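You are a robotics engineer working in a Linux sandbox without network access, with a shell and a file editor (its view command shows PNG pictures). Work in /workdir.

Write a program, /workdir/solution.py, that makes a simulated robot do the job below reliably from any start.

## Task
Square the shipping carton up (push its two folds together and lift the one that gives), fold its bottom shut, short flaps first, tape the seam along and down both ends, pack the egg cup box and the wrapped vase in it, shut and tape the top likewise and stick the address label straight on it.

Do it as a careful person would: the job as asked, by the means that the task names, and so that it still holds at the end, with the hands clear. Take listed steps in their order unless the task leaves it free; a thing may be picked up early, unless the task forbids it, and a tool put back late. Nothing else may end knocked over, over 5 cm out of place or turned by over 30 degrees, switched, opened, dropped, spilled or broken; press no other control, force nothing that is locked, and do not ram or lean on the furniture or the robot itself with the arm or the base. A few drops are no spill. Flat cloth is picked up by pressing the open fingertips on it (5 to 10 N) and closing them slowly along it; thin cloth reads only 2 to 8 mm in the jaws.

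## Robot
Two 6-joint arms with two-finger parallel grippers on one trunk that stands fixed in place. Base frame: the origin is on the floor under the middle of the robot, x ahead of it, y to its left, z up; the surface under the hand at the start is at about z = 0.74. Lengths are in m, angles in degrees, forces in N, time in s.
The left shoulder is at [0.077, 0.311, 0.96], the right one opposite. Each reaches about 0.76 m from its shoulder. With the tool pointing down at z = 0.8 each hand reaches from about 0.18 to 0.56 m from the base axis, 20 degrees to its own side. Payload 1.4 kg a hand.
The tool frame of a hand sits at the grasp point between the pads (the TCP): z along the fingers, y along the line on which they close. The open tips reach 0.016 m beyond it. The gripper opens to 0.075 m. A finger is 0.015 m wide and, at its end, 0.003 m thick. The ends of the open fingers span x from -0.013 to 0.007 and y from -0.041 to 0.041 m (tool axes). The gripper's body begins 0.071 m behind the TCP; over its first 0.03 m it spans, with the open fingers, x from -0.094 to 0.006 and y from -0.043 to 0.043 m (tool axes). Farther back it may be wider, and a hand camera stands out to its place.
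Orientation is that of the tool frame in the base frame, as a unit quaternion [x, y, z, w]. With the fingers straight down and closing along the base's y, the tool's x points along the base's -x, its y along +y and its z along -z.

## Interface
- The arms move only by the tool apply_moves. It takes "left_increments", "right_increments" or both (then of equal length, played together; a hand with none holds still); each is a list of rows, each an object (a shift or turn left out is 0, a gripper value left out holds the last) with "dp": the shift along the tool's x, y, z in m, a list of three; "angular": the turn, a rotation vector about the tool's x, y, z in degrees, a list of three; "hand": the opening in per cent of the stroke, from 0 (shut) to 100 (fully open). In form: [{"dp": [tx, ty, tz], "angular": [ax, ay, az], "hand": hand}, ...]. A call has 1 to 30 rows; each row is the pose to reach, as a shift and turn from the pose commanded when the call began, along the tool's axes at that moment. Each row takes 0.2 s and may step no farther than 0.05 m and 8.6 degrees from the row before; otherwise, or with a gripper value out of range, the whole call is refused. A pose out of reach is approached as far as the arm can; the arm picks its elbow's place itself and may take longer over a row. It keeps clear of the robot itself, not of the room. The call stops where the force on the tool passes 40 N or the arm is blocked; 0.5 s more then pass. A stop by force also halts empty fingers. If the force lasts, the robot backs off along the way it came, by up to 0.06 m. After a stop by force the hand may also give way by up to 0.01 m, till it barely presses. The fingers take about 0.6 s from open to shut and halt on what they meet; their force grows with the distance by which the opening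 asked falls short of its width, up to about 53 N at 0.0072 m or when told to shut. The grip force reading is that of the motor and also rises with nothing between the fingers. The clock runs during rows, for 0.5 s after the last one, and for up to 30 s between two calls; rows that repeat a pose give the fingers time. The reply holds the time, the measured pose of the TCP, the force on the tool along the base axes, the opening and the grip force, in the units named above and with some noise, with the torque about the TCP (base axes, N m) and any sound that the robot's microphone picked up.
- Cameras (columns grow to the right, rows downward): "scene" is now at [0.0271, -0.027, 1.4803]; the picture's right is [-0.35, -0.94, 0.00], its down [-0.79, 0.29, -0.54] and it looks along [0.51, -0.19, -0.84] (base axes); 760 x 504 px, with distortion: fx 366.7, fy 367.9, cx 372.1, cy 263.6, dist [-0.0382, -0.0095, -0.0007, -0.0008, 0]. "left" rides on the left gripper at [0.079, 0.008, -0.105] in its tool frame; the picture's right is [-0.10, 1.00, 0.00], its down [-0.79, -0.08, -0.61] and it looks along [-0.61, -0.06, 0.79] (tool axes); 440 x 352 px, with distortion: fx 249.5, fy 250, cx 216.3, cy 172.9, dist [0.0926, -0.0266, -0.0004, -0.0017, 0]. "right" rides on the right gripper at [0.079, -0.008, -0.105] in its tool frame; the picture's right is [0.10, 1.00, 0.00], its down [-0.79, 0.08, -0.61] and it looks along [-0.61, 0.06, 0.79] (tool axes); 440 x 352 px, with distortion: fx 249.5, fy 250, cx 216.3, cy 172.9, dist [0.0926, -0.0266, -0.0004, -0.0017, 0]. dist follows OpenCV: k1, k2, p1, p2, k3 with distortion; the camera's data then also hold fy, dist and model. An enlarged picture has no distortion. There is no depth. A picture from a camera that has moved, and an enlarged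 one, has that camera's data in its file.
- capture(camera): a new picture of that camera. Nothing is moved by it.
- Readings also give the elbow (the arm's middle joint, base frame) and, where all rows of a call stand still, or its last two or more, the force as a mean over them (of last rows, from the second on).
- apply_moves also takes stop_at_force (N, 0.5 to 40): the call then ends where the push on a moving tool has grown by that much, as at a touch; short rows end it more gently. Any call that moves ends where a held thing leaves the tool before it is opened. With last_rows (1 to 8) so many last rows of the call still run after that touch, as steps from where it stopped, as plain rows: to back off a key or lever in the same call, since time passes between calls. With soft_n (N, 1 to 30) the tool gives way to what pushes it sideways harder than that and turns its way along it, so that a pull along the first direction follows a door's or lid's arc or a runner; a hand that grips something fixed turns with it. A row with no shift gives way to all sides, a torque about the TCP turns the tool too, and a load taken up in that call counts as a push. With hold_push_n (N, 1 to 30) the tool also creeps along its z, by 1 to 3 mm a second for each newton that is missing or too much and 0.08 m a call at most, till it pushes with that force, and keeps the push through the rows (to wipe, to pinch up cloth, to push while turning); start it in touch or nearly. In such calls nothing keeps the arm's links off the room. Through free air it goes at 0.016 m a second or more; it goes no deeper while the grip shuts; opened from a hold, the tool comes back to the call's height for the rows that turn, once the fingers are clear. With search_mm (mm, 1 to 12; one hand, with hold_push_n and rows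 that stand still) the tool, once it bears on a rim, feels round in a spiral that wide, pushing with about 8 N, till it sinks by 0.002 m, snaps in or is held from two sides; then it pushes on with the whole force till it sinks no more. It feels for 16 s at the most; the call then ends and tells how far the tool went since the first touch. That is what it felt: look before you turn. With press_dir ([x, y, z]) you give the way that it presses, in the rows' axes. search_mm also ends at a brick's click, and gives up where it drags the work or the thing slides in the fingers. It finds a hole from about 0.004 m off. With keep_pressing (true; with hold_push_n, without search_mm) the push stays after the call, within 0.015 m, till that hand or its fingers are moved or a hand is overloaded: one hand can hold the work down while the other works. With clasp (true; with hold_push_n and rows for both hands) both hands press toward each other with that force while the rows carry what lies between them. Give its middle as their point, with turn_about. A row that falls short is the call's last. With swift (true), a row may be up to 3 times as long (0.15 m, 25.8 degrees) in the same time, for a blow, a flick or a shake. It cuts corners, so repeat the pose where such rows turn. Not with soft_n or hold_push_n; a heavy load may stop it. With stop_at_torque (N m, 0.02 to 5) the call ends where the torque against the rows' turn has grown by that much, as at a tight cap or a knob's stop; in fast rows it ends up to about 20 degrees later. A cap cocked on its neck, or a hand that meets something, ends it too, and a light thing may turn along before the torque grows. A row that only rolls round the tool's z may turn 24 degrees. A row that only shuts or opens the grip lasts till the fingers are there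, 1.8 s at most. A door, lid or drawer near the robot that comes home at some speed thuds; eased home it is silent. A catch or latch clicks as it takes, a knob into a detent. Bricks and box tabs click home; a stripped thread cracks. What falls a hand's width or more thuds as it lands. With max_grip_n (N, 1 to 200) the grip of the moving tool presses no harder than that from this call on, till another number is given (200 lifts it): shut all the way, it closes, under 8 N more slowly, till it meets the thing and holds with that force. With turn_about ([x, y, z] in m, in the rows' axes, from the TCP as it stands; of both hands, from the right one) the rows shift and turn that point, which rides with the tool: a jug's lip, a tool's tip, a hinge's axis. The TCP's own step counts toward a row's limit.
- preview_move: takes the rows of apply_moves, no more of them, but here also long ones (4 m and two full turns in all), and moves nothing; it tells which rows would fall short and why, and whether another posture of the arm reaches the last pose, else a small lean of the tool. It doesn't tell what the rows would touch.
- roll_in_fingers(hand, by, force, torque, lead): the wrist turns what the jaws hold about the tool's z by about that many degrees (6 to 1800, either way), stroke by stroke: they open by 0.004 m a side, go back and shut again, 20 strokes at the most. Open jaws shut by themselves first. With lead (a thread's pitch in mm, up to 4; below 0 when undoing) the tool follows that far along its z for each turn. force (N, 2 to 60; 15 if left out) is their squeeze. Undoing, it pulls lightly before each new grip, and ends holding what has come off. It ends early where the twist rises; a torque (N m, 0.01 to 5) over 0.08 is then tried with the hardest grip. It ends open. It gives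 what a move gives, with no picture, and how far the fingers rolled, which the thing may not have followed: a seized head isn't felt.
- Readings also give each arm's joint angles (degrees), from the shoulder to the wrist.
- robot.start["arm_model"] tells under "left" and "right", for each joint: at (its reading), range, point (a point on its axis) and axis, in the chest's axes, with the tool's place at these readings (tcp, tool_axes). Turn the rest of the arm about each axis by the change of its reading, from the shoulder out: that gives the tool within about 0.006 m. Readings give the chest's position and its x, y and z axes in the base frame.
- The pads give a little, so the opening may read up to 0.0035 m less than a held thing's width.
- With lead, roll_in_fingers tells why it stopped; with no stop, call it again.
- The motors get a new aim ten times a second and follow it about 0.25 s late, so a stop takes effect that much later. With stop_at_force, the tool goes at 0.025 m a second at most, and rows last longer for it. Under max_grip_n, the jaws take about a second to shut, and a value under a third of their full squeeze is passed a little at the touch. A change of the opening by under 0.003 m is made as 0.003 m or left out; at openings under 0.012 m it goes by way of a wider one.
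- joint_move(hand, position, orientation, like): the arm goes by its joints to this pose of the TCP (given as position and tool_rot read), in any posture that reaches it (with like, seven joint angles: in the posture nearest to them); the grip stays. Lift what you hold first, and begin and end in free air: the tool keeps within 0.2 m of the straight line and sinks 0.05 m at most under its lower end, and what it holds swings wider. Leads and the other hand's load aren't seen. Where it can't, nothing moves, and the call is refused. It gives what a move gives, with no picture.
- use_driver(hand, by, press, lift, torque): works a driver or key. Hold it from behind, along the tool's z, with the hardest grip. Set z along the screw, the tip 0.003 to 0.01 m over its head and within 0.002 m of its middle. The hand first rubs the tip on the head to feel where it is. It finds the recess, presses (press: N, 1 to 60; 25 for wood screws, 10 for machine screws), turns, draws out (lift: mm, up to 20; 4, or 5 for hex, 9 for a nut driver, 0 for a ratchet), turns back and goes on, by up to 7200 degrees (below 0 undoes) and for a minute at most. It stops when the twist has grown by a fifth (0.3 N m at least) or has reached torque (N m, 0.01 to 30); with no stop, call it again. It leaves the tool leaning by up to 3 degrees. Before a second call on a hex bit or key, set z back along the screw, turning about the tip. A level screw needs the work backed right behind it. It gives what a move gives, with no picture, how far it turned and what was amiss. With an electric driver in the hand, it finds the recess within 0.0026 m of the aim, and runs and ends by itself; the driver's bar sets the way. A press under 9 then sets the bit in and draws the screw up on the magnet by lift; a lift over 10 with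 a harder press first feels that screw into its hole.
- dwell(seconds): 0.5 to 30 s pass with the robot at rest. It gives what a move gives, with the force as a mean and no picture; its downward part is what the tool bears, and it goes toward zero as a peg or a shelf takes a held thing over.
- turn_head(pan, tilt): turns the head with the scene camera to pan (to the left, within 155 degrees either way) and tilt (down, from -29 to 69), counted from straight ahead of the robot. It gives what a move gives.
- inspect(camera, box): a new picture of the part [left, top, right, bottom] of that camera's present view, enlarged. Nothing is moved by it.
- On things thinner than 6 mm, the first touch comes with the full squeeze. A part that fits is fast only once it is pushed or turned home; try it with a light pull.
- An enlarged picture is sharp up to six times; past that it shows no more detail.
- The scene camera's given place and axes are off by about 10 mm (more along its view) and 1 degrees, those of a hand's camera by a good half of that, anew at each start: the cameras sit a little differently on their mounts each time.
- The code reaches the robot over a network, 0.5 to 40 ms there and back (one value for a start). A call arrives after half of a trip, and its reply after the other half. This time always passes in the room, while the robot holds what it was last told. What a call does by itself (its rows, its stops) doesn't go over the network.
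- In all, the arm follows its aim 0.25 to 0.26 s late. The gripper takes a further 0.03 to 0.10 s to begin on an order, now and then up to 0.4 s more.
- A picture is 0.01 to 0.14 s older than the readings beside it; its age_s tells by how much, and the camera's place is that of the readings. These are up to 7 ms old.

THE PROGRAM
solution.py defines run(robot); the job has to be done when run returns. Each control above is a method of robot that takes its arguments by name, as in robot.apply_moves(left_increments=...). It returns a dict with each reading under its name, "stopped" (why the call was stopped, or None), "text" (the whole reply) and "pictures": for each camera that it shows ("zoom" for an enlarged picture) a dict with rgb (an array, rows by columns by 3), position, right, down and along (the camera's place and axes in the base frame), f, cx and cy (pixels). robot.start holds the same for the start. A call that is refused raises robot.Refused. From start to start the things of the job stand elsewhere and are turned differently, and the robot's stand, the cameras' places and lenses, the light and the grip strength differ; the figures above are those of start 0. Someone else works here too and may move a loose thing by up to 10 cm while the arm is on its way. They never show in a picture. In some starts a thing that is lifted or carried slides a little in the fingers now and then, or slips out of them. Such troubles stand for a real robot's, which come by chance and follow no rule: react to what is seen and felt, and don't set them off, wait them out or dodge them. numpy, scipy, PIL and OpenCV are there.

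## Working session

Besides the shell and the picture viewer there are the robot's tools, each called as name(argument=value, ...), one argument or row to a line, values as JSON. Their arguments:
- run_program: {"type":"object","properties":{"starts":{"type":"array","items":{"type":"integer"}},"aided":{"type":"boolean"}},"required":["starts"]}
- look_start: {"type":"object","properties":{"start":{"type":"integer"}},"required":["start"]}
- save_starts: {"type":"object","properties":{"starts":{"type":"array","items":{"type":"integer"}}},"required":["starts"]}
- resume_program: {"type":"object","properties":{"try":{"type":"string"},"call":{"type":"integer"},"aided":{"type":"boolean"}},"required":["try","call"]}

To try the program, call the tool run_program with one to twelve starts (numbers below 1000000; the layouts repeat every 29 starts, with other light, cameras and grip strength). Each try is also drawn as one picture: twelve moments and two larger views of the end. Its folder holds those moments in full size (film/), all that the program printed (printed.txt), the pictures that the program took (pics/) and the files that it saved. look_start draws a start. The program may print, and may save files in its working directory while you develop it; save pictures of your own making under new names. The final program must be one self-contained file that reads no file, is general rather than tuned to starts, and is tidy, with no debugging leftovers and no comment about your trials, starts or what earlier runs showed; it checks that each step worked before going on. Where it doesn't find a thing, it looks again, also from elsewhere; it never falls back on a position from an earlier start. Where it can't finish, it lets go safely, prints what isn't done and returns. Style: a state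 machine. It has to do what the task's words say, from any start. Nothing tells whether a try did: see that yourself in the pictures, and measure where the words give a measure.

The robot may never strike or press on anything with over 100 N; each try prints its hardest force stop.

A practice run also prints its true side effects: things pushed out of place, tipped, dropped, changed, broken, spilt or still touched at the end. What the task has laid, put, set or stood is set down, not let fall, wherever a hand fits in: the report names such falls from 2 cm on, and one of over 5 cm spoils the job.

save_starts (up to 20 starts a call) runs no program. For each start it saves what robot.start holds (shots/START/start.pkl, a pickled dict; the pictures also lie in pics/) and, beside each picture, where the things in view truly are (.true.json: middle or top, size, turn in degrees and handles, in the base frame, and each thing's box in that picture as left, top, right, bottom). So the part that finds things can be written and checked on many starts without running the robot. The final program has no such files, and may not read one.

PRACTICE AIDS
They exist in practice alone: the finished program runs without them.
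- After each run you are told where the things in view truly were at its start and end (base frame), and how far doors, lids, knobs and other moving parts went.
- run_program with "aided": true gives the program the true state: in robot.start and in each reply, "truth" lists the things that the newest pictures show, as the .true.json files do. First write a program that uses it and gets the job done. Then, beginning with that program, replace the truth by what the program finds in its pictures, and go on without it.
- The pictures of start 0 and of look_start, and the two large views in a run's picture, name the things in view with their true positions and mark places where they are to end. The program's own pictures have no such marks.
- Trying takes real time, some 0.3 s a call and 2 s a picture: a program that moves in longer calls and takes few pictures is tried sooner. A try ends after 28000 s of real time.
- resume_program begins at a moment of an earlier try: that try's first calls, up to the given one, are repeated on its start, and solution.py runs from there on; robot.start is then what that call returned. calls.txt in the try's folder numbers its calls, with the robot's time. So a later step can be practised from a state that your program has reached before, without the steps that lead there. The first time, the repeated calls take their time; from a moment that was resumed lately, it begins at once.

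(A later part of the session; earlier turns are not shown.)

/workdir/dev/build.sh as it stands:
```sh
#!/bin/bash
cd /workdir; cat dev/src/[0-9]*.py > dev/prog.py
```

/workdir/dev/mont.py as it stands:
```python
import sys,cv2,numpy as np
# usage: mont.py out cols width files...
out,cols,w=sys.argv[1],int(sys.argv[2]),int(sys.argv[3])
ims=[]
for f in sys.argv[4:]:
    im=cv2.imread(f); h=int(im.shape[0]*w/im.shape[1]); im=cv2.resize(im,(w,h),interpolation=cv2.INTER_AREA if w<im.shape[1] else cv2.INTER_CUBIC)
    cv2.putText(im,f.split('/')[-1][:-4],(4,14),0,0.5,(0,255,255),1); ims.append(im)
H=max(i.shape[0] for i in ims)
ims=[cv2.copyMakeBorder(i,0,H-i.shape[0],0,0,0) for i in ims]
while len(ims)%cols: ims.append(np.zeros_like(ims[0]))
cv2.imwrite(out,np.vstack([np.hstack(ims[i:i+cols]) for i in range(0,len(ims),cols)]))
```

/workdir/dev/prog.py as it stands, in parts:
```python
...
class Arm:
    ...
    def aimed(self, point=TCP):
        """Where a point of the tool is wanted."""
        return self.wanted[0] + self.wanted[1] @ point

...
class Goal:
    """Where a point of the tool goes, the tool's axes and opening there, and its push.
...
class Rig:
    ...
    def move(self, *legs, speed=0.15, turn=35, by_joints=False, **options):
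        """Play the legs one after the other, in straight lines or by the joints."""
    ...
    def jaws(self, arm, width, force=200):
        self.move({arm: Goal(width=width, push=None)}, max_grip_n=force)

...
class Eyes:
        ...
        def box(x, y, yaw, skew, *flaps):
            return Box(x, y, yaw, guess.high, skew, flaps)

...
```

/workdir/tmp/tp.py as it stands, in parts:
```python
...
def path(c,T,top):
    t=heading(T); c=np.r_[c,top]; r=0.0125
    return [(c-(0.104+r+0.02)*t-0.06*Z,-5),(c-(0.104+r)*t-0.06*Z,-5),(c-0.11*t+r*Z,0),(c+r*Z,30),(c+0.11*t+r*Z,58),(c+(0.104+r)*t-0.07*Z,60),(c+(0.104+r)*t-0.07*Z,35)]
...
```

```bash
cd /workdir; grep -v "^4[0-9][0-9] take_hold" runs/115_start0/trace.txt | sed 's/bb=90 fb=90 lb=89//; s/lw=87 rb=89//' | cut -c1-230 | head -90; python3 dev/mont.py tmp/c.png 4 400 runs/115_start0/s4[3-9]*lay_in*.png runs/115_start0/s*FETCH*.png
```

```text
== FETCH2 411
412 fetch:2283 | l [0.328,0.362,1.0] d[-2,2,0] r0 F[-1,0,-1] w0.0
413 find_box ([0.442, 0.138], 13) skew 2 flaps [-1.0, -1.0, -0.0, -1.0] err [-1.0, -2.0] -1.1   front [0.464, 0.07, 0.795] -166/90
418 item_under ([0.41, 0.488], 40) wrapped vase err [-5.0, 1.0] -1.0
424 lift:1274 | l [0.413,0.488,0.876] d[0,0,-4] r0 F[0,0,-2] w45.9
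== PACK2 426
427 find_box ([0.443, 0.137], 13) skew 3 flaps [-1.0, -0.0, -0.0, -1.0] err [0.0, -2.0] -1.1   front [0.464, 0.07, 0.795] -166/90
428 lay_in:1323 | l [0.439,0.132,0.993] d[-4,-5,-3] r1 F[-4,0,-3] w45.9 ::   front [0.464, 0.07, 0.795] -166/90 wrapp [0.442, 0.132, 0.986] 13/16 egg c [0.313, 0.583, 0.763] 41/0
430 lay_in:1324 | l [0.445,0.141,0.995] d[2,4,-1] r1 F[-1,1,-4] w45.9 ::   front [0.464, 0.07, 0.795] -166/90 wrapp [0.449, 0.142, 0.989] 14/16 egg c [0.313, 0.583, 0.763] 41/0
432 lay_in:1324 | l [0.445,0.138,0.996] d[1,1,0] r0 F[2,-1,-1] w45.9 ::   front [0.464, 0.07, 0.795] -166/90 wrapp [0.449, 0.14, 0.989] 14/16 egg c [0.313, 0.583, 0.763] 41/0
434 lay_in:1327 | l [0.447,0.128,0.922] d[2,2,1] r1 F[-1,0,-1] w45.9 ::   front [0.464, 0.07, 0.795] -166/90 wrapp [0.452, 0.129, 0.916] 14/9 egg c [0.313, 0.583, 0.763] 41/0
436 lay_in:1327 | l [0.452,0.109,0.862] d[2,-1,1] r1 F[-3,2,-1] w45.9 ::   front [0.464, 0.07, 0.795] -166/90 wrapp [0.457, 0.109, 0.854] 12/11 egg c [0.313, 0.583, 0.763] 41/0
438 lay_in:1327 | l [0.45,0.106,0.832] d[-1,0,1] r0 F[1,1,-1] w45.9 ::   front [0.464, 0.07, 0.795] -166/90 wrapp [0.456, 0.108, 0.825] 14/11 egg c [0.313, 0.583, 0.763] 41/0
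440 lay_in:1327 | l [0.451,0.105,0.806] d[0,0,0] r0 F[0,0,0] w45.9 ::   front [0.464, 0.07, 0.795] -167/90 wrapp [0.457, 0.108, 0.798] 13/11 egg c [0.313, 0.583, 0.763] 41/0
442 lay_in:1327 | l [0.451,0.106,0.783] d[0,0,2] r0 F[-2,0,0] w45.9 ::   front [0.464, 0.07, 0.795] -167/90 wrapp [0.458, 0.108, 0.775] 13/10 egg c [0.313, 0.583, 0.763] 41/0
444 lay_in:1333 | l [0.452,0.105,0.78] d[2,0,-1] r0 F[1,0,0] w56.8 ::   front [0.465, 0.064, 0.795] -167/90 wrapp [0.458, 0.105, 0.769] 12/0 egg c [0.313, 0.583, 0.763] 41/0
446 lay_in:1335 | l [0.447,0.108,0.826] d[-3,1,-5] r1 F[1,0,0] w56.8 ::   front [0.465, 0.064, 0.795] -167/90 wrapp [0.457, 0.106, 0.769] 13/0 egg c [0.313, 0.583, 0.763] 41/0
448 lay_in:1339 | l [0.443,0.133,0.97] d[-1,-3,-1] r1 F[0,0,1] w56.8 ::   front [0.465, 0.064, 0.795] -167/90 wrapp [0.457, 0.106, 0.769] 13/0 egg c [0.313, 0.583, 0.763] 41/0
== FETCH2 451
452 fetch:2283 | l [0.328,0.36,1.003] d[-2,0,3] r2 F[1,1,1] w56.8
453 find_box ([0.446, 0.131], 11) skew 3 flaps [-1.0, -0.0, -1.0, -2.0] err [-1.0, -2.0] -1.3   front [0.465, 0.064, 0.795] -167/90
457 item_under ([0.311, 0.582], 40) egg cup box err [-2.0, -1.0] -0.9
462 lift:1274 | l [0.311,0.584,0.876] d[1,1,-5] r0 F[0,1,-3] w53.3
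== PACK2 464
465 find_box ([0.447, 0.131], 11) skew 3 flaps [-1.0, 0.0, -0.0, -2.0] err [0.0, -2.0] -1.3   front [0.465, 0.064, 0.795] -167/90
466 lay_in:1323 | l [0.444,0.13,0.995] d[-3,-1,-2] r1 F[-3,1,-3] w53.3 ::   front [0.465, 0.064, 0.795] -167/90 wrapp [0.457, 0.106, 0.769] 13/0 egg c [0.447, 0.13, 0.982] 11/16
468 lay_in:1324 | l [0.445,0.132,0.996] d[-2,1,-1] r1 F[-3,2,-3] w53.3 ::   front [0.465, 0.064, 0.795] -167/90 wrapp [0.457, 0.106, 0.769] 13/0 egg c [0.448, 0.132, 0.984] 12/17
470 lay_in:1327 | l [0.447,0.138,0.921] d[2,-2,-1] r1 F[-1,1,0] w53.3 ::   front [0.465, 0.064, 0.795] -167/90 wrapp [0.457, 0.106, 0.769] 13/0 egg c [0.45, 0.139, 0.908] 11/9
472 lay_in:1327 | l [0.442,0.155,0.862] d[0,0,0] r0 F[-4,2,-2] w53.3 ::   front [0.465, 0.064, 0.795] -167/90 wrapp [0.457, 0.106, 0.769] 13/0 egg c [0.445, 0.156, 0.848] 13/11
474 lay_in:1327 | l [0.444,0.157,0.835] d[2,-2,3] r1 F[-1,0,0] w53.3 ::   front [0.465, 0.064, 0.795] -168/90 wrapp [0.457, 0.106, 0.769] 13/0 egg c [0.447, 0.157, 0.821] 12/10
476 lay_in:1327 | l [0.442,0.159,0.807] d[1,0,0] r0 F[-1,-1,0] w53.3 ::   front [0.465, 0.064, 0.795] -168/90 wrapp [0.457, 0.107, 0.769] 12/0 egg c [0.446, 0.16, 0.794] 12/11
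478 lay_in:1327 | l [0.441,0.163,0.794] d[0,3,12] r0 F[-2,1,3] w53.3 ::   front [0.465, 0.064, 0.795] -168/90 wrapp [0.457, 0.107, 0.769] 12/0 egg c [0.444, 0.165, 0.781] 13/11
480 lay_in:1333 | l [0.442,0.162,0.793] d[1,2,11] r1 F[-3,-1,3] w64.3 ::   front [0.465, 0.068, 0.795] -168/90 wrapp [0.46, 0.096, 0.769] 11/0 egg c [0.443, 0.166, 0.77] 12/0
482 lay_in:1335 | l [0.439,0.162,0.826] d[-2,4,-6] r1 F[0,0,-1] w64.3 ::   front [0.465, 0.069, 0.795] -168/90 wrapp [0.46, 0.097, 0.769] 11/0 egg c [0.443, 0.167, 0.77] 12/0
484 lay_in:1339 | l [0.45,0.136,0.971] d[3,3,-1] r1 F[2,0,1] w64.3 ::   front [0.465, 0.069, 0.795] -168/90 wrapp [0.46, 0.097, 0.769] 11/0 egg c [0.443, 0.167, 0.77] 12/0
== FETCH2 487
488 fetch:2283 | l [0.324,0.36,1.003] d[-6,0,3] r2 F[0,0,1] w64.3
489 find_box ([0.447, 0.136], 11) skew 3 flaps [-0.0, -1.0, -0.0, -2.0] err [1.0, -2.0] -1.2   front [0.465, 0.069, 0.795] -168/90
== FOLD_SHORT2 493
494 find_box ([0.447, 0.136], 11) skew 3 flaps [-0.0, -1.0, -0.0, -2.0] err [0.0, -2.0] -1.2   front [0.465, 0.069, 0.795] -168/90
495 swivel:1565 | l [0.399,0.199,0.948] d[-5,-1,-4] r2 F[0,1,2] w53.3
496 swivel:1566 | l [0.402,0.201,0.95] d[-2,1,-2] r1 F[-1,0,0] w53.3
497 swivel:1566 | l [0.404,0.201,0.952] d[0,1,0] r1 F[-2,1,0] w53.3
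498 swivel:1567 | l [0.404,0.2,0.9] d[0,0,0] r1 F[0,0,0] w53.3
499 swivel:1569 | l [0.407,0.2,0.901] d[3,0,1] r1 F[0,0,3] w2.9
500 swivel:1571 | l [0.496,0.035,0.907] d[13,0,7] r3 F[-2,1,-1] w2.9
501 swivel:1572 | l [0.486,0.036,0.903] d[2,1,3] r1 F[0,0,-1] w2.9
502 swivel:1572 | l [0.485,0.035,0.902] d[2,0,2] r1 F[0,0,0] w2.9
503 swivel:1573 | l [0.475,0.033,0.898] d[-8,-2,-2] r2 F[-1,1,0] w44.7
504 swivel:1574 | l [0.479,0.031,0.951] d[-4,-4,-4] r1 F[0,-1,1] w44.7
505 swivel:1575 | l [0.328,0.36,1.002] d[-2,0,2] r1 F[0,0,1] w44.7
506 find_box ([0.415, 0.009], -89) skew 3 flaps [0.0, -3.0, -1.0, -1.0] err [-2.0, -0.0] -1.4   front [0.346, 0.004, 0.795] 92/90
507 fold_short_flaps:1541 | l [0.407,0.166,0.929] d[-3,3,-6] r2 F[-2,0,0] w0.0 | r [0.416,-0.146,0.93] d[-5,-2,-5] r2 F[-1,-1,-1] w0.0
508 fold_short_flaps:1542 | l [0.402,0.135,0.888] d[-8,2,-7] r2 F[0,-1,0] w0.0 | r [0.413,-0.117,0.889] d[-7,-2,-6] r2 F[0,1,2] w0.0
509 fold_short_flaps:1543 | l [0.407,0.143,0.905] d[1,0,-3] r1 F[-1,0,0] w0.0 | r [0.42,-0.126,0.908] d[3,-1,0] r1 F[3,0,0] w0.0
510 fold_short_flaps:1543 | r [0.42,-0.126,0.909] d[4,-1,2] r1 F[1,0,-1] w0.0
511 fold_short_flaps:1543 | r [0.415,-0.124,0.906] d[-1,0,-1] r0 F[2,0,0] w0.0
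512 fold_short_flaps:1544 | l [0.414,0.116,0.896] d[4,3,1] r1 F[-2,1,0] w0.0 | r [0.416,-0.098,0.892] d[-5,-3,-3] r1 F[0,-2,0] w0.0
513 fold_short_flaps:1545 | l [0.412,0.108,0.893] d[2,3,-2] r1 F[-2,4,0] w0.0 | r [0.422,-0.091,0.895] d[2,-4,0] r1 F[-2,-2,0] w0.0
514 fold_short_flaps:1545 | l [0.411,0.101,0.893] d[1,4,-1] r1 F[-2,5,0] w0.0 | r [0.422,-0.083,0.892] d[2,-4,-2] r1 F[-1,-4,1] w0.0
515 fold_short_flaps:1545 | l [0.41,0.091,0.891] d[0,1,0] r0 F[-2,5,1] w0.0 | r [0.421,-0.071,0.891] d[1,1,0] r0 F[-1,-5,1] w0.0
516 fold_short_flaps:1545 | l [0.411,0.082,0.885] d[0,2,1] r0 F[-2,4,2] w0.0 | r [0.42,-0.062,0.885] d[0,0,1] r0 F[-2,-4,1] w0.0
517 fold_short_flaps:1545 | l [0.411,0.073,0.875] d[1,1,-1] r0 F[-2,5,3] w0.0 | r [0.419,-0.053,0.877] d[-1,1,1] r0 F[-1,-4,2] w0.0
518 fold_short_flaps:1545 | l [0.411,0.067,0.866] d[1,1,0] r0 F[0,4,4] w0.0 | r [0.419,-0.046,0.865] d[-1,2,0] r1 F[-1,-2,4] w0.0
519 fold_short_flaps:1545 | l [0.411,0.065,0.854] d[1,1,0] r0 F[-1,3,4] w0.0 | r [0.418,-0.043,0.856] d[-1,2,2] r1 F[-1,-2,3] w0.0
520 fold_short_flaps:1545 | l [0.409,0.059,0.841] d[-2,-6,-1] r1 F[-1,0,3] w0.0 | r [0.419,-0.042,0.843] d[-1,4,1] r1 F[0,-1,3] w0.0
521 fold_short_flaps:1545 | l [0.406,0.063,0.831] d[-5,-5,0] r1 F[1,-1,3] w0.0 | r [0.421,-0.049,0.831] d[1,1,0] r0 F[-1,1,4] w0.0
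522 fold_short_flaps:1545 | l [0.407,0.072,0.82] d[-3,-3,-1] r1 F[1,-2,4] w0.0 | r [0.416,-0.056,0.82] d[-4,0,-1] r1 F[0,2,4] w0.0
523 fold_short_flaps:1545 | l [0.412,0.077,0.816] d[2,-6,3] r1 F[0,-5,4] w0.0 | r [0.423,-0.061,0.816] d[3,4,3] r1 F[0,4,4] w0.0
524 fold_short_flaps:1545 | l [0.412,0.077,0.816] d[1,-6,3] r2 F[-1,-5,4] w0.0 | r [0.419,-0.061,0.815] d[-1,4,2] r1 F[-1,4,4] w0.0
526 fold_short_flaps:1552 | l [0.411,0.136,0.954] d[1,2,-2] r1 F[-1,0,-1] w0.0 | r [0.421,-0.116,0.954] d[0,0,-2] r1 F[0,1,-1] w0.0
527 fold_short_flaps:1553 | l [0.331,0.36,1.004] d[1,0,4] r1 F[2,0,1] w0.0 | r [0.331,-0.361,1.003] d[1,-1,3] r1 F[1,0,0] w0.0
```

View /workdir/tmp/c.png

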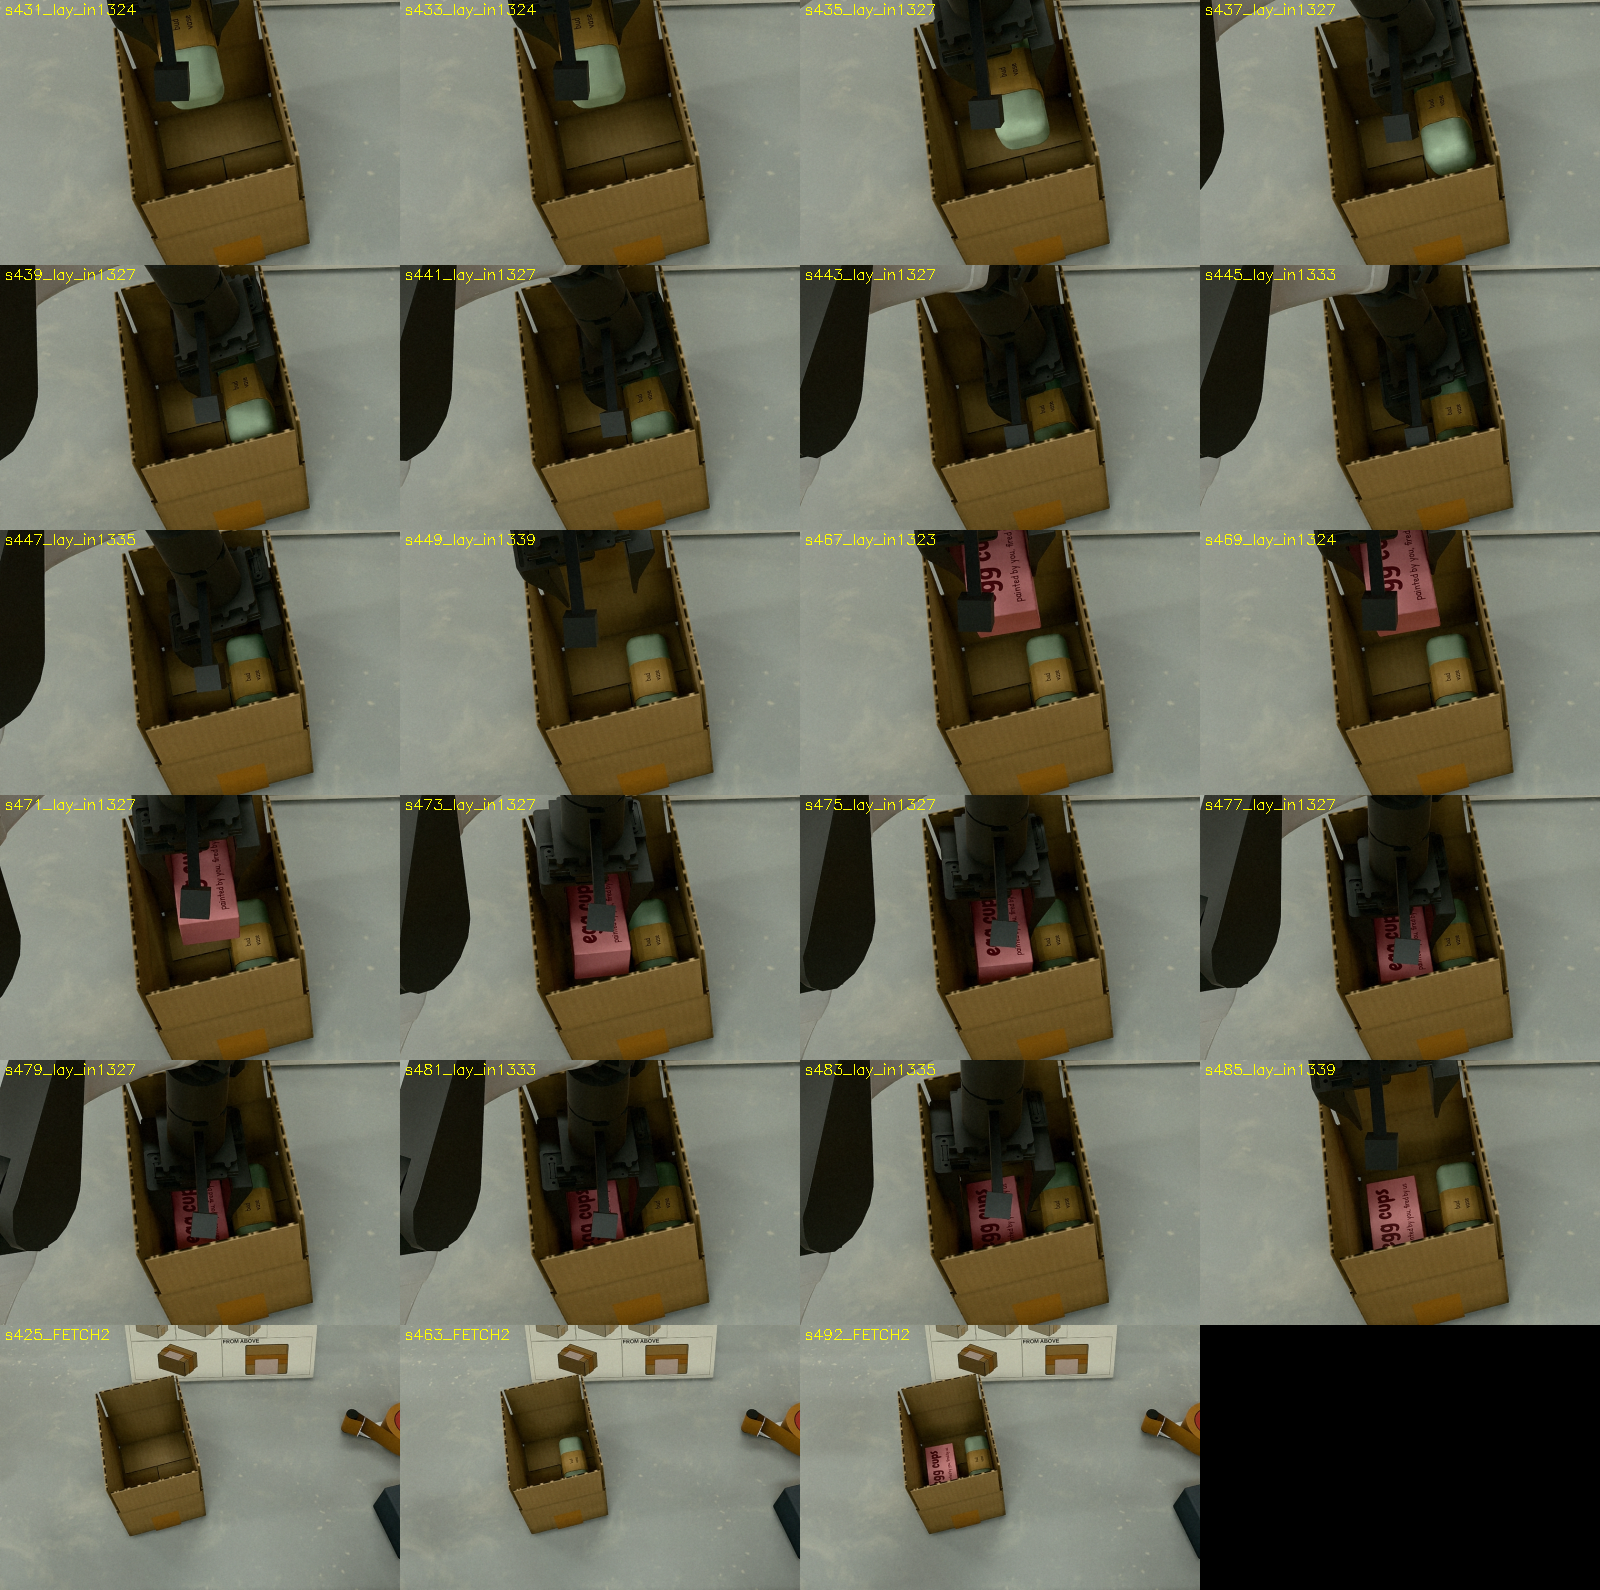

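```bash
cd /workdir; python3 - <<'E'
import sys; sys.path.insert(0,'dev'); from ed import sub
sub('50','(0.056 - width / 2 - 0.11 * max(up - 0.04, 0))','(0.06 - width / 2 - 0.15 * max(up - 0.025, 0))')
sub('50','''    rig.jaws(arm, arm.width + 0.011)
''','''    rig.move({arm: Goal(arm.aimed() - 0.004 * side * box.ey, width=arm.width + 0.011)}, max_grip_n=200)
''')
sub('48','area > 0.1 *','area > 0.07 *')
E
sh dev/build.sh; ls runs/115_start0/ck*; cat dev/src/60_flaps.py dev/src/80_label.py
echo '{"snap":{"peel_label":["hand",0.35,"address label"],"lay_label":["hand",0.35,"address label"]},"visits":3,"film":1,"away":0}' > dev/cfg.json
```

```text
runs/115_start0/ck426_PACK2_585.7.state
runs/115_start0/ck451_FETCH2_604.8.state
runs/115_start0/ck464_PACK2_618.2.state
runs/115_start0/ck487_FETCH2_635.7.state
runs/115_start0/ck493_FOLD_SHORT2_639.2.state
# ------------------------------------------------------------------- skills: the standing carton

def fold_short_flaps(rig, box, hold):
    """Bend both short flaps far in, so that they spring back level; the lesser angle reached."""
    point = np.array([0.003, 0, 0.016])

    def hinge(arm):
        return box.at(-arm.side * LONG / 2, -arm.side * 0.004, box.high)

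    def tips(angle, force=0.0, off=0.0, up=0.0):
        pitch, leg = np.interp(angle, (0, 90, 130), (40, 55, 60)), {}
        for arm in rig.arms:
            inward = arm.side * box.ex
            along, onto = sin(angle) * inward + cos(angle) * Z, cos(angle) * inward - sin(angle) * Z
            axes = frame(cos(14) * (cos(pitch) * inward - sin(pitch) * Z) + sin(14) * box.ey,
                         x=-sin(pitch) * inward - cos(pitch) * Z)
            leg[arm] = Goal(hinge(arm) + 0.045 * along - (0.004 + off) * onto + up * Z, axes, 0, force * onto, point)
        return leg

    rig.fly(tips(0, 0, 0.05, 0.04))
    rig.move(tips(0, 0, 0.02))
    rig.settle(*rig.arms)
    rig.move(tips(0), speed=0.04)
    rig.track(*[tips(angle, force) for angle, force in (
        (10, 1), (20, 1.5), (30, 2), (45, 2), (60, 2.5), (75, 3), (90, 3), (105, 3), (120, 3.5), (135, 4),
        (150, 4.5), (150, 4.5))], speed=0.04)
    rig.wait(hold)
    reached = min(atan2(arm.side * (arm.at(point) - hinge(arm)) @ box.ex, (arm.at(point) - hinge(arm))[2]) % 360
                  for arm in rig.arms)
    rig.relax()
    rig.move(tips(130, 2), tips(110, 1), tips(90), tips(70, 0, 0.02), tips(30, 0, 0.05, 0.04), speed=0.08)
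    rig.rest()
    return reached


def swivel(rig, box, to):
    """Pinch the upright back flap and slide the carton round till it stands as `to` does."""
    arm = rig.left

    def pinch(part, up=0.0, width=None):
        place = box.toward(to, part)
        return {arm: Goal(place.at(-0.03, SHORT / 2 + 0.0015, box.high + 0.05 + up), aim(place.yaw, 42), width)}

    rig.fly(pinch(0, 0.052, 0.053))
    rig.settle(arm)
    rig.track(pinch(0), speed=0.08)
    rig.settle(arm)
    rig.jaws(arm, 0, force=20)
    check_pinched(arm)
    rig.move(*[pinch(part) for part in np.linspace(0, 1, 7)[1:]], speed=0.08, turn=25)
    rig.settle(arm)
    rig.jaws(arm, 0.045)
    rig.move(pinch(1, 0.055))
    rig.rest(arm)


def fold_long_flaps(rig, box, hold):
    """Fold both long flaps down on the short ones; how far above the hinges the higher tip stayed."""
    def tips(inward, up, force=0.0):
        angle = max(0, atan2(inward, up))
        return {arm: Goal(box.at(0, arm.side * (0.075 + 0.002 * cos(angle) - inward), box.high + 0.003 + up),
                          aim(box.yaw - 48 * arm.side, 35), 0,
                          -force * (arm.side * cos(angle) * box.ey + sin(angle) * Z), TIP) for arm in rig.arms}

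    rig.fly(tips(-0.04, 0.1))
    rig.move(tips(-0.025, 0.046))
    rig.settle(*rig.arms)
    rig.track(tips(-0.01, 0.046), tips(0, 0.046), speed=0.04)
    rig.track(tips(0.008, 0.046, 3), tips(0.02, 0.045, 5), tips(0.032, 0.04, 5.5), tips(0.041, 0.031, 5.5),
              tips(0.047, 0.021, 5.5), tips(0.049, 0.011, 5.5), tips(0.049, 0.002, 6), tries=2, speed=0.04)
    rig.move(tips(0.049, 0, 8))
    rig.wait(hold)
    short = max(arm.at(TIP)[2] for arm in rig.arms) - TABLE - box.high
    rig.relax()
    rig.move(tips(0.046, 0.012, 2), tips(0.04, 0.03), tips(0.02, 0.06), tips(-0.04, 0.09), speed=0.08)
    rig.rest()
    return short


def swing(rig, box, to, force):
    """Take the shut carton between two fingertips and slide it round till it stands as `to` does."""
    def tips(part, off=0.0, press=0.0, up=0.0):
        place = box.toward(to, part)
        return {arm: Goal(place.at(0, arm.side * (0.0765 + off), box.high - 0.055 + up),
                          aim(place.yaw - 58 * arm.side, 40), 0, -arm.side * press * place.ey, TIP)
                for arm in rig.arms}

    rig.fly(tips(0, 0.05, 0, 0.1))
    rig.move(tips(0, 0.025))
    rig.settle(*rig.arms)
    rig.move(tips(0), tips(0, 0, force), speed=0.04)
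    rig.track(*[tips(part, 0, force) for part in (0.25, 0.5, 0.75, 1, 1)], speed=0.06, turn=20, bearing=True)
    rig.move(tips(1), tips(1, 0.025), speed=0.05)
    rig.relax()
    rig.move(tips(1, 0.05, 0, 0.1))
    rig.rest()


def turn_over(rig, box):
    """Lift the carton between two fingertips on its long walls and roll it onto its taped bottom."""
    def tip(arm, pitch, high, angle, off=0.0, force=0.0, lean=12):
        way = cos(pitch) * box.ex - sin(pitch) * Z
        return Goal(box.at(0, arm.side * (0.0745 + off), high),
                    frame(sin(lean) * way - arm.side * cos(lean) * box.ey,
                          x=cos(325 - angle) * box.ex + sin(325 - angle) * Z),
                    0, force * (0.047 * Z - arm.side * box.ey), TIP)

    def room(arm, pitch):
        goals = tip(arm, pitch, before, 0, 0.02), tip(arm, pitch, 0.155, 30), tip(arm, pitch, after, 180, 0.02)
        return min(arm.room(goal.point, goal.axes, TIP) for goal in goals) - abs(pitch - 50) / 20

    def tips(*pose, **more):
        return {arm: tip(arm, pitch, *pose, **more) for arm, pitch in pitches.items()}

    before, after, force = 0.106, 0.075, 9.5
    pitches = {arm: max(range(20, 81, 5), key=lambda pitch: room(arm, pitch)) for arm in rig.arms}
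    rig.fly(tips(0.2, 0, 0.05, lean=30))
    rig.move(tips(before + 0.02, 0, 0.025, lean=20), tips(before, 0, 0.015))
    rig.settle(*rig.arms)
    rig.move(tips(before, 0), tips(before, 0, 0, force), speed=0.04)
    rig.move(*[tips(high, angle, 0, force) for high, angle in (
        (0.13, 0), (0.155, 30), (0.155, 90), (0.15, 150), (0.125, 180), (after + 0.015, 180))], speed=0.06, turn=25)
    rig.move(tips(after - 0.002, 180, 0, force), tips(after, 180), tips(after, 180, 0.02), speed=0.04)
    rig.relax()
    rig.move(tips(after + 0.03, 175, 0.04, lean=18), tips(0.2, 120, 0.05, lean=30))
    rig.rest()

# ---------------------------------------------------------------------------- skills: the label

PINCH = 0.014
FIRST_CREASE = np.array([0, 0, 0.016 - PINCH + Label.STRIP])


def under_label(width, roll, deep=PINCH):
    """The point of the lower finger on which the label's edge lies."""
    return np.array([0, -width / 2 * np.sign(roll), 0.016 - deep])


def raised(far_end, place, angle):
    """Where the crease beside the fingers is, with the label's far end down and the rest raised."""
    return far_end - 2 * Label.STRIP * (cos(angle) * place.ex - sin(angle) * Z)


def peel_label(rig, label):
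    """Lift the label's overhanging end with one finger, pinch it and peel the rest off the feeder.

    Tells which way the hand is rolled.
    """
    arm = rig.right
    crease = label.centre - Label.STRIP / 2 * label.ex

    def edge(angle, back=0.0, up=0.0, width=0.042):
        point = crease - Label.STRIP * (cos(angle) * label.ex - sin(angle) * Z) - back * label.ex + up * Z
        return {arm: Goal(point, aim(label.yaw, pitch, roll), width, at=under_label(width, roll))}

    def room(pitch, roll):
        return min(arm.room(label.centre - 0.07 * label.ex + up * Z, aim(label.yaw, pitch, roll)) for up in (0, 0.09))

    pitch, roll = max(itertools.product((40, 45, 50, 55), (90, -90)),
                      key=lambda pose: min(room(*pose), 12) - abs(pose[0] - 43) / 5 - pose[1] / 900)
    rig.fly(edge(0, 0, 0.09))
    rig.move(edge(0, 0.022, 0.02))
    rig.settle(arm)
    rig.track(edge(0, 0.02, -0.005), edge(0, 0, -0.005), speed=0.04)
    rig.settle(arm, within=0.002)
    rig.track(*[edge(pitch * part) for part in (0.33, 0.66, 0.9)], speed=0.03)
    rig.move(*[edge(pitch * 0.9, width=width) for width in (0.03, 0.02, 0.01, 0)], speed=0.02, max_grip_n=20)
    rig.wait(1)
    far_end = label.centre + (Label.LENGTH / 2 + 0.004) * label.ex
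    rig.move(*[{arm: Goal(raised(far_end, label, angle), at=FIRST_CREASE)} for angle in (15, 30, 45)], speed=0.04)
    rig.go(arm, arm.aimed() + 0.06 * Z, speed=0.08)
    return roll


def lay_label(rig, place, roll):
    """Lay the label down from its far end on, pin it with the left hand and let go of it."""
    left, right = rig.arms
    far_end = place.centre + Label.LENGTH / 2 * place.ex

    def lowered(angle, up=0.0):
        return {right: Goal(raised(far_end, place, angle) + up * Z, aim(place.yaw, 35, roll), at=FIRST_CREASE)}

    rig.move(lowered(45, 0.06), by_joints=True)
    rig.track(lowered(45, 0.012), speed=0.06)
    rig.settle(right, within=0.002)
    rig.track(lowered(45), lowered(30, -0.002), lowered(15, -0.004), lowered(0, -0.003), speed=0.03)
    press_on(rig, place, 0.035)
    tip = right.aimed(TIP)
    rig.move(*[{right: Goal(tip, width=width, at=under_label(width, roll, 0))} for width in (0.008, 0.016, 0.024)],
             speed=0.03, max_grip_n=200)
    rig.go(right, right.aimed() - 0.035 * place.ex + 0.005 * Z, speed=0.03)
    rig.go(right, right.aimed() - 0.02 * place.ex + 0.08 * Z)
    right.relax()
    rig.rest(right)
    for along in (0, -0.04):
        press_on(rig, place, along)
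    rig.move({left: Goal(at=TIP)}, {left: Goal(left.aimed() + 0.05 * Z)})
    rig.rest(left)


def press_on(rig, place, along):
    arm, point = rig.left, place.centre + along * place.ex
    rig.go(arm, arm.aimed() + 0.015 * Z)
    rig.fly({arm: Goal(point + 0.03 * Z, aim(place.yaw - 55, 55), 0, at=TIP)})
    rig.settle(arm)
    rig.move({arm: Goal(point, at=TIP)}, {arm: Goal(point, push=-6 * Z, at=TIP)}, speed=0.04)
```

resume_program(
  try="115_start0",
  call=493,
  aided=true,
)

```text
start 0: the program ran to its end; ended at 1022 s after 309 calls; force stops 0; side effects: none; picture: runs/116_start0/film.png
truly, at the start (base frame, m): shipping carton middle [0.418, -0.008, 0.742], turned -100.0 degrees; egg cup box middle [0.435, 0.176, 0.763], turned -57.0 degrees; shipping carton inside top [0.372, 0.001, 0.813], turned -100.0 degrees; wrapped vase middle [0.605, 0.137, 0.762], turned 7.0 degrees; address label middle [0.317, -0.351, 0.815], turned -76.0 degrees; shipping carton back bottom flap middle [0.305, -0.129, 0.751], turned to 0.0 degrees (shut 90.0, open 0.0); shipping carton back wall middle [0.393, -0.146, 0.751], turned to 178.0 degrees (shut 90.0, open 0.0); shipping carton front bottom flap middle [0.331, 0.008, 0.742], turned to 0.0 degrees (shut 90.0, open 0.0); shipping carton left bottom flap middle [0.34, 0.037, 0.748], turned to 0.0 degrees (shut 90.0, open 0.0); shipping carton back top flap middle [0.48, -0.162, 0.751], turned to 0.0 degrees (shut 90.0, open 0.0); label feeder middle [0.342, -0.344, 0.777], turned -76.0 degrees; shipping carton left wall middle [0.424, 0.022, 0.748], turned to 2.0 degrees (shut 90.0, open 0.0); shipping carton front top flap middle [0.506, -0.024, 0.742], turned to 0.0 degrees (shut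 90.0, open 0.0); shipping carton left top flap middle [0.507, 0.006, 0.748], turned to 0.0 degrees (shut 90.0, open 0.0); red tape gun middle [0.593, -0.413, 0.769], turned 114.0 degrees
truly, at the end (base frame, m): shipping carton middle [0.491, -0.045, 0.795], turned -161.0 degrees; wrapped vase middle [0.482, -0.018, 0.769], turned 17.0 degrees; address label middle [0.478, -0.01, 0.85], turned -73.0 degrees; label feeder middle [0.342, -0.344, 0.777], turned -76.0 degrees; red tape gun middle [0.584, -0.411, 0.769], turned 102.0 degrees; shipping carton back wall middle [0.443, 0.091, 0.795], turned to 90.3 degrees (shut 90.0, open 0.0); shipping carton back top flap middle [0.455, 0.057, 0.848], turned to 90.2 degrees (shut 90.0, open 0.0); shipping carton right top flap middle [0.404, 0.001, 0.844], turned to 89.9 degrees (shut 90.0, open 0.0); shipping carton left top flap middle [0.53, 0.044, 0.844], turned to 89.9 degrees (shut 90.0, open 0.0); shipping carton right wall middle [0.371, -0.01, 0.795], turned to 89.7 degrees (shut 90.0, open 0.0); shipping carton front top flap middle [0.479, -0.011, 0.848], turned to 90.2 degrees (shut 90.0, open 0.0); shipping carton left wall middle [0.563, 0.056, 0.795], turned to 89.7 degrees (shut 90.0, open 0.0); shipping carton right bottom flap middle [0.404, 0.001, 0.745], turned to 89.7 degrees (shut 90.0, open 0.0)
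truly, parts that move: shipping carton back bottom flap turns from 90 (shut) to 0 (open) degrees: 0 at the start, 0 to 90.2 on the way, 90 at the end; shipping carton back wall turns from 90 (shut) to 0 (open) degrees: 178 at the start, 90.3 to 178 on the way, 90.3 at the end; shipping carton front bottom flap turns from 90 (shut) to 0 (open) degrees: 0 at the start, 0 to 90.1 on the way, 90 at the end; shipping carton left bottom flap turns from 90 (shut) to 0 (open) degrees: 0 at the start, 0 to 89.9 on the way, 89.7 at the end; shipping carton back top flap turns from 90 (shut) to 0 (open) degrees: 0 at the start, -0.7 to 90.4 on the way, 90.2 at the end; shipping carton left wall turns from 90 (shut) to 0 (open) degrees: 2 at the start, 2 to 89.7 on the way, 89.7 at the end; shipping carton front top flap turns from 90 (shut) to 0 (open) degrees: 0 at the start, -0.4 to 90.3 on the way, 90.2 at the end; shipping carton left top flap turns from 90 (shut) to 0 (open) degrees: 0 at the start, -1.6 to 134.9 on the way, 89.9 at the end
115_start0/ck493_FOLD_SHORT2_639.2.state 639.2 [ 0. -0.  0.]
  ~ 644 heard: snap, rip
  ! 652 right hand out of reach, approached as far as the arm can: row 2 (row 2: the arm would meet the other arm; short by 0.01 m and 2.0 degrees)
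  ~ 658 heard: snap
  ! 672 right hand out of reach, approached as far as the arm can: row 2 (row 2: the arm is stretched; short by 0.004 m and 0.0 degrees)
  ! 674 right hand out of reach, approached as far as the arm can: row 1 (row 1: the arm is stretched; short by 0.007 m and 1.0 degrees)
Trouble while trying to lay the tape gun down: the right hand is held off its way.
  ! 675 right hand out of reach, approached as far as the arm can: row 1 (row 1: the arm is stretched; short by 0.036 m and 2.0 degrees)
{'point': array([ 0.476, -0.012,  0.74 ]), 'yaw': np.float64(16.486088518816405), 'ex': array([0.959, 0.284, 0.   ]), 'ey': array([-0.284,  0.959,  0.   ]), 'centre': array([ 0.476, -0.012,  0.851])}
 FOLD_SHORT2@493 FOLD_LONG2@528 TAKE_GUN2@569 SET_GUN2@589 TAPE_UP2@604 TAPE_ALONG2@614 TAPE_OVER2@631 TAPE_DOWN2@640 CHECK_TAPE2@654 LAY_GUN2@662 LAY_GUN2@681 TAKE_LABEL2@683 STICK_LABEL2@733 TIDY2@779 TIDY2@797 -> DONE 802 786s bb=90 bt=90 fb=90 ft=90 lb=89 lt=89 lw=89 rb=89 rt=89 front [0.491, -0.045, 0.795] -161/90
```

```bash
cd /workdir; ls runs/116_start0 | tr '\n' ' ' | cut -c1-2500; sed 's/bb=90 //; s/fb=90 //; s/lb=89 //; s/rb=89 //' runs/116_start0/trace.txt | awk '/== SET_GUN2/{p=1} p' | cut -c1-200 | head -90
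```

```text
calls.txt ck528_FOLD_LONG2_701.5.state ck569_TAKE_GUN2_759.0.state ck589_SET_GUN2_788.5.state ck604_TAPE_UP2_806.1.state ck614_TAPE_ALONG2_814.6.state ck631_TAPE_OVER2_838.9.state ck640_TAPE_DOWN2_846.7.state ck654_CHECK_TAPE2_862.0.state ck662_LAY_GUN2_873.2.state ck681_LAY_GUN2_897.7.state ck683_TAKE_LABEL2_898.8.state ck733_STICK_LABEL2_948.1.state ck779_TIDY2_991.0.state ck797_TIDY2_1016.9.state film film.png log.state pics printed.txt s527_FOLD_SHORT2.png s568_FOLD_LONG2.png s588_TAKE_GUN2.png s603_SET_GUN2.png s613_TAPE_UP2.png s630_TAPE_ALONG2.png s639_TAPE_OVER2.png s653_TAPE_DOWN2.png s661_CHECK_TAPE2.png s680_LAY_GUN2.png s682_LAY_GUN2.png s704_peel_lab1955.png s706_peel_lab1956.png s708_peel_lab1957.png s710_peel_lab1957.png s712_peel_lab1958.png s714_peel_lab1958.png s716_peel_lab1959.png s718_peel_lab1959.png s720_peel_lab1960.png s722_peel_lab1960.png s724_peel_lab1960.png s726_peel_lab1961.png s729_peel_lab1964.png s731_peel_lab1965.png s732_TAKE_LABEL2.png s735_lay_labe1977.png s737_lay_labe1978.png s739_lay_labe1979.png s741_lay_labe1979.png s743_lay_labe1980.png s745_lay_labe1980.png s747_lay_labe1980.png s749_lay_labe1980.png s755_lay_labe1983.png s757_lay_labe1985.png s759_lay_labe1986.png s761_lay_labe1988.png s774_lay_labe1991.png s776_lay_labe1992.png s778_STICK_LABEL2.png s796_TIDY2.png s802_TIDY2.png solution.py texts.txt trace.txt 
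== SET_GUN2 589
590 find_box ([0.445, -0.008], -22) skew 1 flaps [82.0, 94.0, 54.0, 54.0] err [-2.0, -1.0] -1.1 bt=53 ft=52 lt=87 lw=89 rt=87 front [0.421, -0.074, 0.795] 158/90
591 hold:1830 | l [0.396,0.013,0.924] d[-3,2,-4] r0 F[-2,2,-1] w44.7
592 hold:1831 | l [0.398,0.012,0.894] d[-1,1,1] r1 F[-1,0,1] w44.7
593 hold:1834 | l [0.403,0.008,0.855] d[4,-3,2] r1 F[-1,1,18] w44.0
594 approach:1847 | r [0.584,-0.068,0.891] d[-5,0,0] r0 F[-3,0,-5] w21.8
595 approach:1848 | r [0.621,-0.081,1.093] d[-2,0,1] r0 F[-4,-1,-5] w21.8
596 gun_in_hand False [ 0.09  -0.014  3.56 ]true out 0.087 deep -0.008 swing 4
597 find_the_end:1852 | r [0.579,-0.065,0.801] d[-1,-1,-2] r2 F[0,-1,-4] w21.8
598 find_the_end:1853 | r [0.622,-0.066,0.997] d[3,0,-4] r0 F[4,1,-4] w21.8
599 find_the_end:1853 | r [0.619,-0.066,0.995] d[0,0,-5] r0 F[4,1,-5] w21.8
600 find_the_end:1853 | r [0.618,-0.065,0.997] d[-1,1,-4] r0 F[4,1,-4] w21.8
601 find_the_end:1854 | r [0.545,-0.051,0.799] d[-7,1,-4] r1 F[6,-1,-6] w21.8
602 roll:1816 | r [0.544,-0.05,0.8] d[-2,0,-3] r0 F[7,-2,-6] w21.8 ~rip
== TAPE_UP2 604
605 roll:1816 | r [0.543,-0.049,0.813] d[-1,0,-2] r0 F[5,-2,-6] w21.8 ~rip
606 roll:1816 | r [0.543,-0.05,0.825] d[-1,-1,-2] r0 F[5,-2,-5] w21.8
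607 roll:1816 | r [0.543,-0.05,0.837] d[-1,-1,-2] r1 F[3,-2,-6] w21.8 ~rip
608 roll:1816 | r [0.542,-0.049,0.844] d[-2,0,0] r0 F[4,-2,-4] w21.8
609 roll:1816 | r [0.501,-0.03,0.859] d[-43,20,10] r8 F[1,0,-2] w21.8 ~rip
610 up_the_end:1867 | r [0.508,-0.037,0.859] d[-5,-1,-5] r2 F[3,1,-4] w21.8
611 up_the_end:1868 | r [0.554,-0.039,1.056] d[1,-1,-5] r1 F[4,1,-4] w21.8
612 up_the_end:1869 | r [0.512,-0.039,0.857] d[-1,-2,-7] r1 F[3,0,2] w21.8
== TAPE_ALONG2 614
615 roll:1816 | r [0.507,-0.035,0.856] d[7,-4,0] r1 F[3,-1,2] w21.8
616 roll:1816 | r [0.482,-0.023,0.856] d[2,0,0] r1 F[2,1,2] w21.8 ~rip
617 roll:1816 | r [0.46,-0.013,0.857] d[1,1,0] r0 F[2,1,2] w21.8 ~rip
618 unhold:1842 | l [0.398,0.007,0.911] d[7,-7,5] r2 F[-1,1,-1] w44.7
619 along_the_seam:1879 | l [0.545,0.172,0.91] d[5,3,0] r2 F[-3,0,-1] w0.0
620 roll:1816 | r [0.436,-0.007,0.856] d[0,-2,-1] r1 F[3,0,2] w21.8 ~rip
621 roll:1816 | r [0.409,0.004,0.855] d[-4,-1,-2] r1 F[2,0,2] w21.8 ~rip, rip
622 roll:1816 | r [0.385,0.012,0.854] d[-4,-2,-3] r1 F[2,2,2] w21.8 ~rip
623 roll:1816 | r [0.369,0.022,0.852] d[1,-2,-5] r0 F[1,0,4] w21.8 ~rip
624 hold:1830 | l [0.486,-0.006,0.93] d[-4,0,2] r1 F[-3,1,0] w0.0
625 hold:1831 | l [0.486,-0.003,0.888] d[-4,2,-5] r2 F[0,1,1] w0.0
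626 hold:1832 | l [0.485,0.003,0.901] d[1,-1,-4] r0 F[2,-2,0] w0.0
627 hold:1832 | l [0.485,0.005,0.901] d[0,1,-4] r0 F[1,-1,0] w0.0
628 hold:1832 | l [0.484,0.006,0.902] d[-1,1,-3] r0 F[0,-1,-1] w0.0
629 hold:1834 | l [0.484,-0.001,0.855] d[-5,4,2] r2 F[-2,3,17] w0.0
== TAPE_OVER2 631
632 over_the_edge:1887 | r [0.37,0.024,0.852] d[0,2,0] r1 F[0,0,2] w21.8
633 roll:1816 | r [0.366,0.024,0.852] d[2,-1,0] r0 F[1,1,0] w21.8
634 roll:1816 | r [0.359,0.026,0.853] d[1,-1,1] r0 F[1,0,-1] w21.8 ~rip
635 roll:1816 | r [0.351,0.029,0.853] d[-2,0,0] r0 F[1,-1,-1] w21.8
636 roll:1816 | r [0.342,0.034,0.847] d[-6,2,-5] r2 F[-2,-1,-2] w21.8
637 roll:1816 | r [0.324,0.018,0.813] d[-18,-16,-39] r8 F[0,-1,-3] w21.8
638 over_the_edge:1893 | r [0.334,0.027,0.818] d[4,-12,-6] r3 F[-3,1,-2] w21.8 ~rip
== TAPE_DOWN2 640
641 roll:1816 | r [0.338,0.034,0.824] d[0,-2,1] r1 F[-5,0,-3] w21.8 ~rip
642 roll:1816 | r [0.34,0.038,0.815] d[2,2,6] r1 F[-5,0,-3] w21.8
643 roll:1816 | r [0.341,0.039,0.802] d[3,3,6] r1 F[-5,1,-2] w21.8 ~rip
644 roll:1816 | r [0.338,0.035,0.781] d[1,-1,-1] r1 F[-5,0,-2] w21.8 ~snap, rip
645 roll:1816 | r [0.338,0.035,0.767] d[0,-1,-1] r0 F[-5,0,-1] w21.8
646 roll:1816 | r [0.341,0.036,0.768] d[2,0,1] r1 F[-5,2,-6] w21.8
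647 roll:1816 | r [0.341,0.036,0.771] d[2,0,4] r0 F[-5,2,-5] w21.8
648 roll:1816 | r [0.346,0.045,0.779] d[7,9,12] r3 F[-6,1,-5] w21.8
649 roll:1816 | r [0.35,0.048,0.787] d[12,12,21] r4 F[-6,3,-4] w21.8
650 roll:1816 | r [0.347,0.056,0.79] d[8,20,23] r5 F[-8,2,0] w21.8
651 roll:1816 | r [0.343,0.063,0.792] d[5,27,25] r6 F[-10,2,5] w21.8
652 down_the_end:1911 | r [0.342,0.064,0.793] d[41,13,16] r6 F[-7,2,2] w21.8
== CHECK_TAPE2 654
655 unhold:1842 | l [0.492,0.001,0.916] d[7,-4,11] r2 F[0,-1,0] w0.0
656 lift_off:1916 | l [0.484,0.156,0.942] d[0,2,-3] r1 F[2,1,0] w0.0
657 lift_off:1917 | l [0.331,0.36,1.006] d[1,0,6] r1 F[0,0,1] w0.0
658 lift_off:1918 | r [0.405,0.008,0.898] d[51,-22,-13] r4 F[0,-1,-6] w21.8 ~snap
659 lift_off:1919 | r [0.535,-0.282,1.052] d[35,-32,2] r5 F[-2,0,-4] w21.8
660 find_box ([0.49, -0.034], -26) skew -0 flaps [90.0, 90.0, 83.0, 83.0] err [-4.0, -1.0] -0.8 bt=90 ft=90 lt=90 lw=89 rt=90 front [0.464, -0.098, 0.795] 155/90
== LAY_GUN2 662
663 gun_in_hand False [ 0.089 -0.016  1.885]true out 0.091 deep -0.008 swing 2
664 lay_gun:1775 | r [0.604,-0.518,0.922] d[36,-39,24] r5 F[-3,0,-4] w21.8
665 lay_gun:1776 | r [0.539,-0.462,0.881] d[-29,17,-16] r3 F[1,-1,-4] w21.8
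666 lay_gun:1776 | r [0.579,-0.487,0.911] d[11,-8,13] r4 F[-3,2,-6] w21.8
667 lay_gun:1776 | r [0.565,-0.479,0.896] d[-4,0,-1] r1 F[0,0,-4] w21.8
668 lay_gun:1777 | r [0.593,-0.473,0.838] d[-4,-6,6] r1 F[-4,2,-4] w21.8
669 lay_gun:1778 | r [0.597,-0.469,0.838] d[1,-2,5] r0 F[0,0,-3] w21.8
670 lay_gun:1778 | r [0.596,-0.468,0.834] d[0,-1,1] r0 F[0,0,-2] w21.8
671 lay_gun:1779 | r [0.593,-0.467,0.802] d[-3,0,-8] r1 F[0,0,-2] w21.8
672 lay_gun:1782 | r [0.638,-0.513,0.821] d[42,-46,18] r7 F[-1,0,-2] w21.8
673 lay_gun:1783 | r [0.628,-0.507,0.804] d[31,-40,1] r4 F[0,0,-2] w22.3
674 lay_gun:1784 | r [0.643,-0.515,0.842] d[25,-57,89] r8 F[-1,-1,1] w22.3
675 recover:2067 | l [0.328,0.36,1.004] d[0,0,0] r0 F[-1,0,0] w0.0 | r [0.647,-0.518,0.852] d[4,-3,10] r2 F[0,0,3] w22.3
676 recover:2073 | r [0.634,-0.511,0.826] d[-9,4,-16] r4 F[0,0,0] w37.2
677 recover:2073 | l [0.316,0.361,1.04] d[-1,-1,-1] r0 F[0,-1,0] w0.0
678 recover:2073 | r [0.638,-0.52,0.894] d[8,-3,17] r4 F[3,-1,-1] w37.2
679 recover:2073 | l [0.327,0.359,0.996] d[-3,-1,-4] r1 F[-1,1,0] w0.0 | r [0.326,-0.361,1.003] d[-4,-1,3] r3 F[0,0,0] w37.2
== LAY_GUN2 681
== TAKE_LABEL2 683
684 find_box ([0.492, -0.035], -26) skew -0 flaps [90.0, 90.0, 85.0, 90.0] err [-2.0, -2.0] -0.9 bt=90 ft=90 lt=90 lw=89 rt=90 front [0.464, -0.098, 0.795] 155/90
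685 swing:1609 | l [0.541,0.081,0.888] d[-7,2,-7] r2 F[-3,0,-1] w0.0 | r [0.434,-0.151,0.896] d[-2,-3,1] r2 F[0,0,0] w0.0
686 swing:1610 | l [0.529,0.059,0.788] d[-8,2,-7] r2 F[0,0,0] w0.0 | r [0.447,-0.134,0.795] d[1,-9,0] r1 F[0,0,0] w0.0
```

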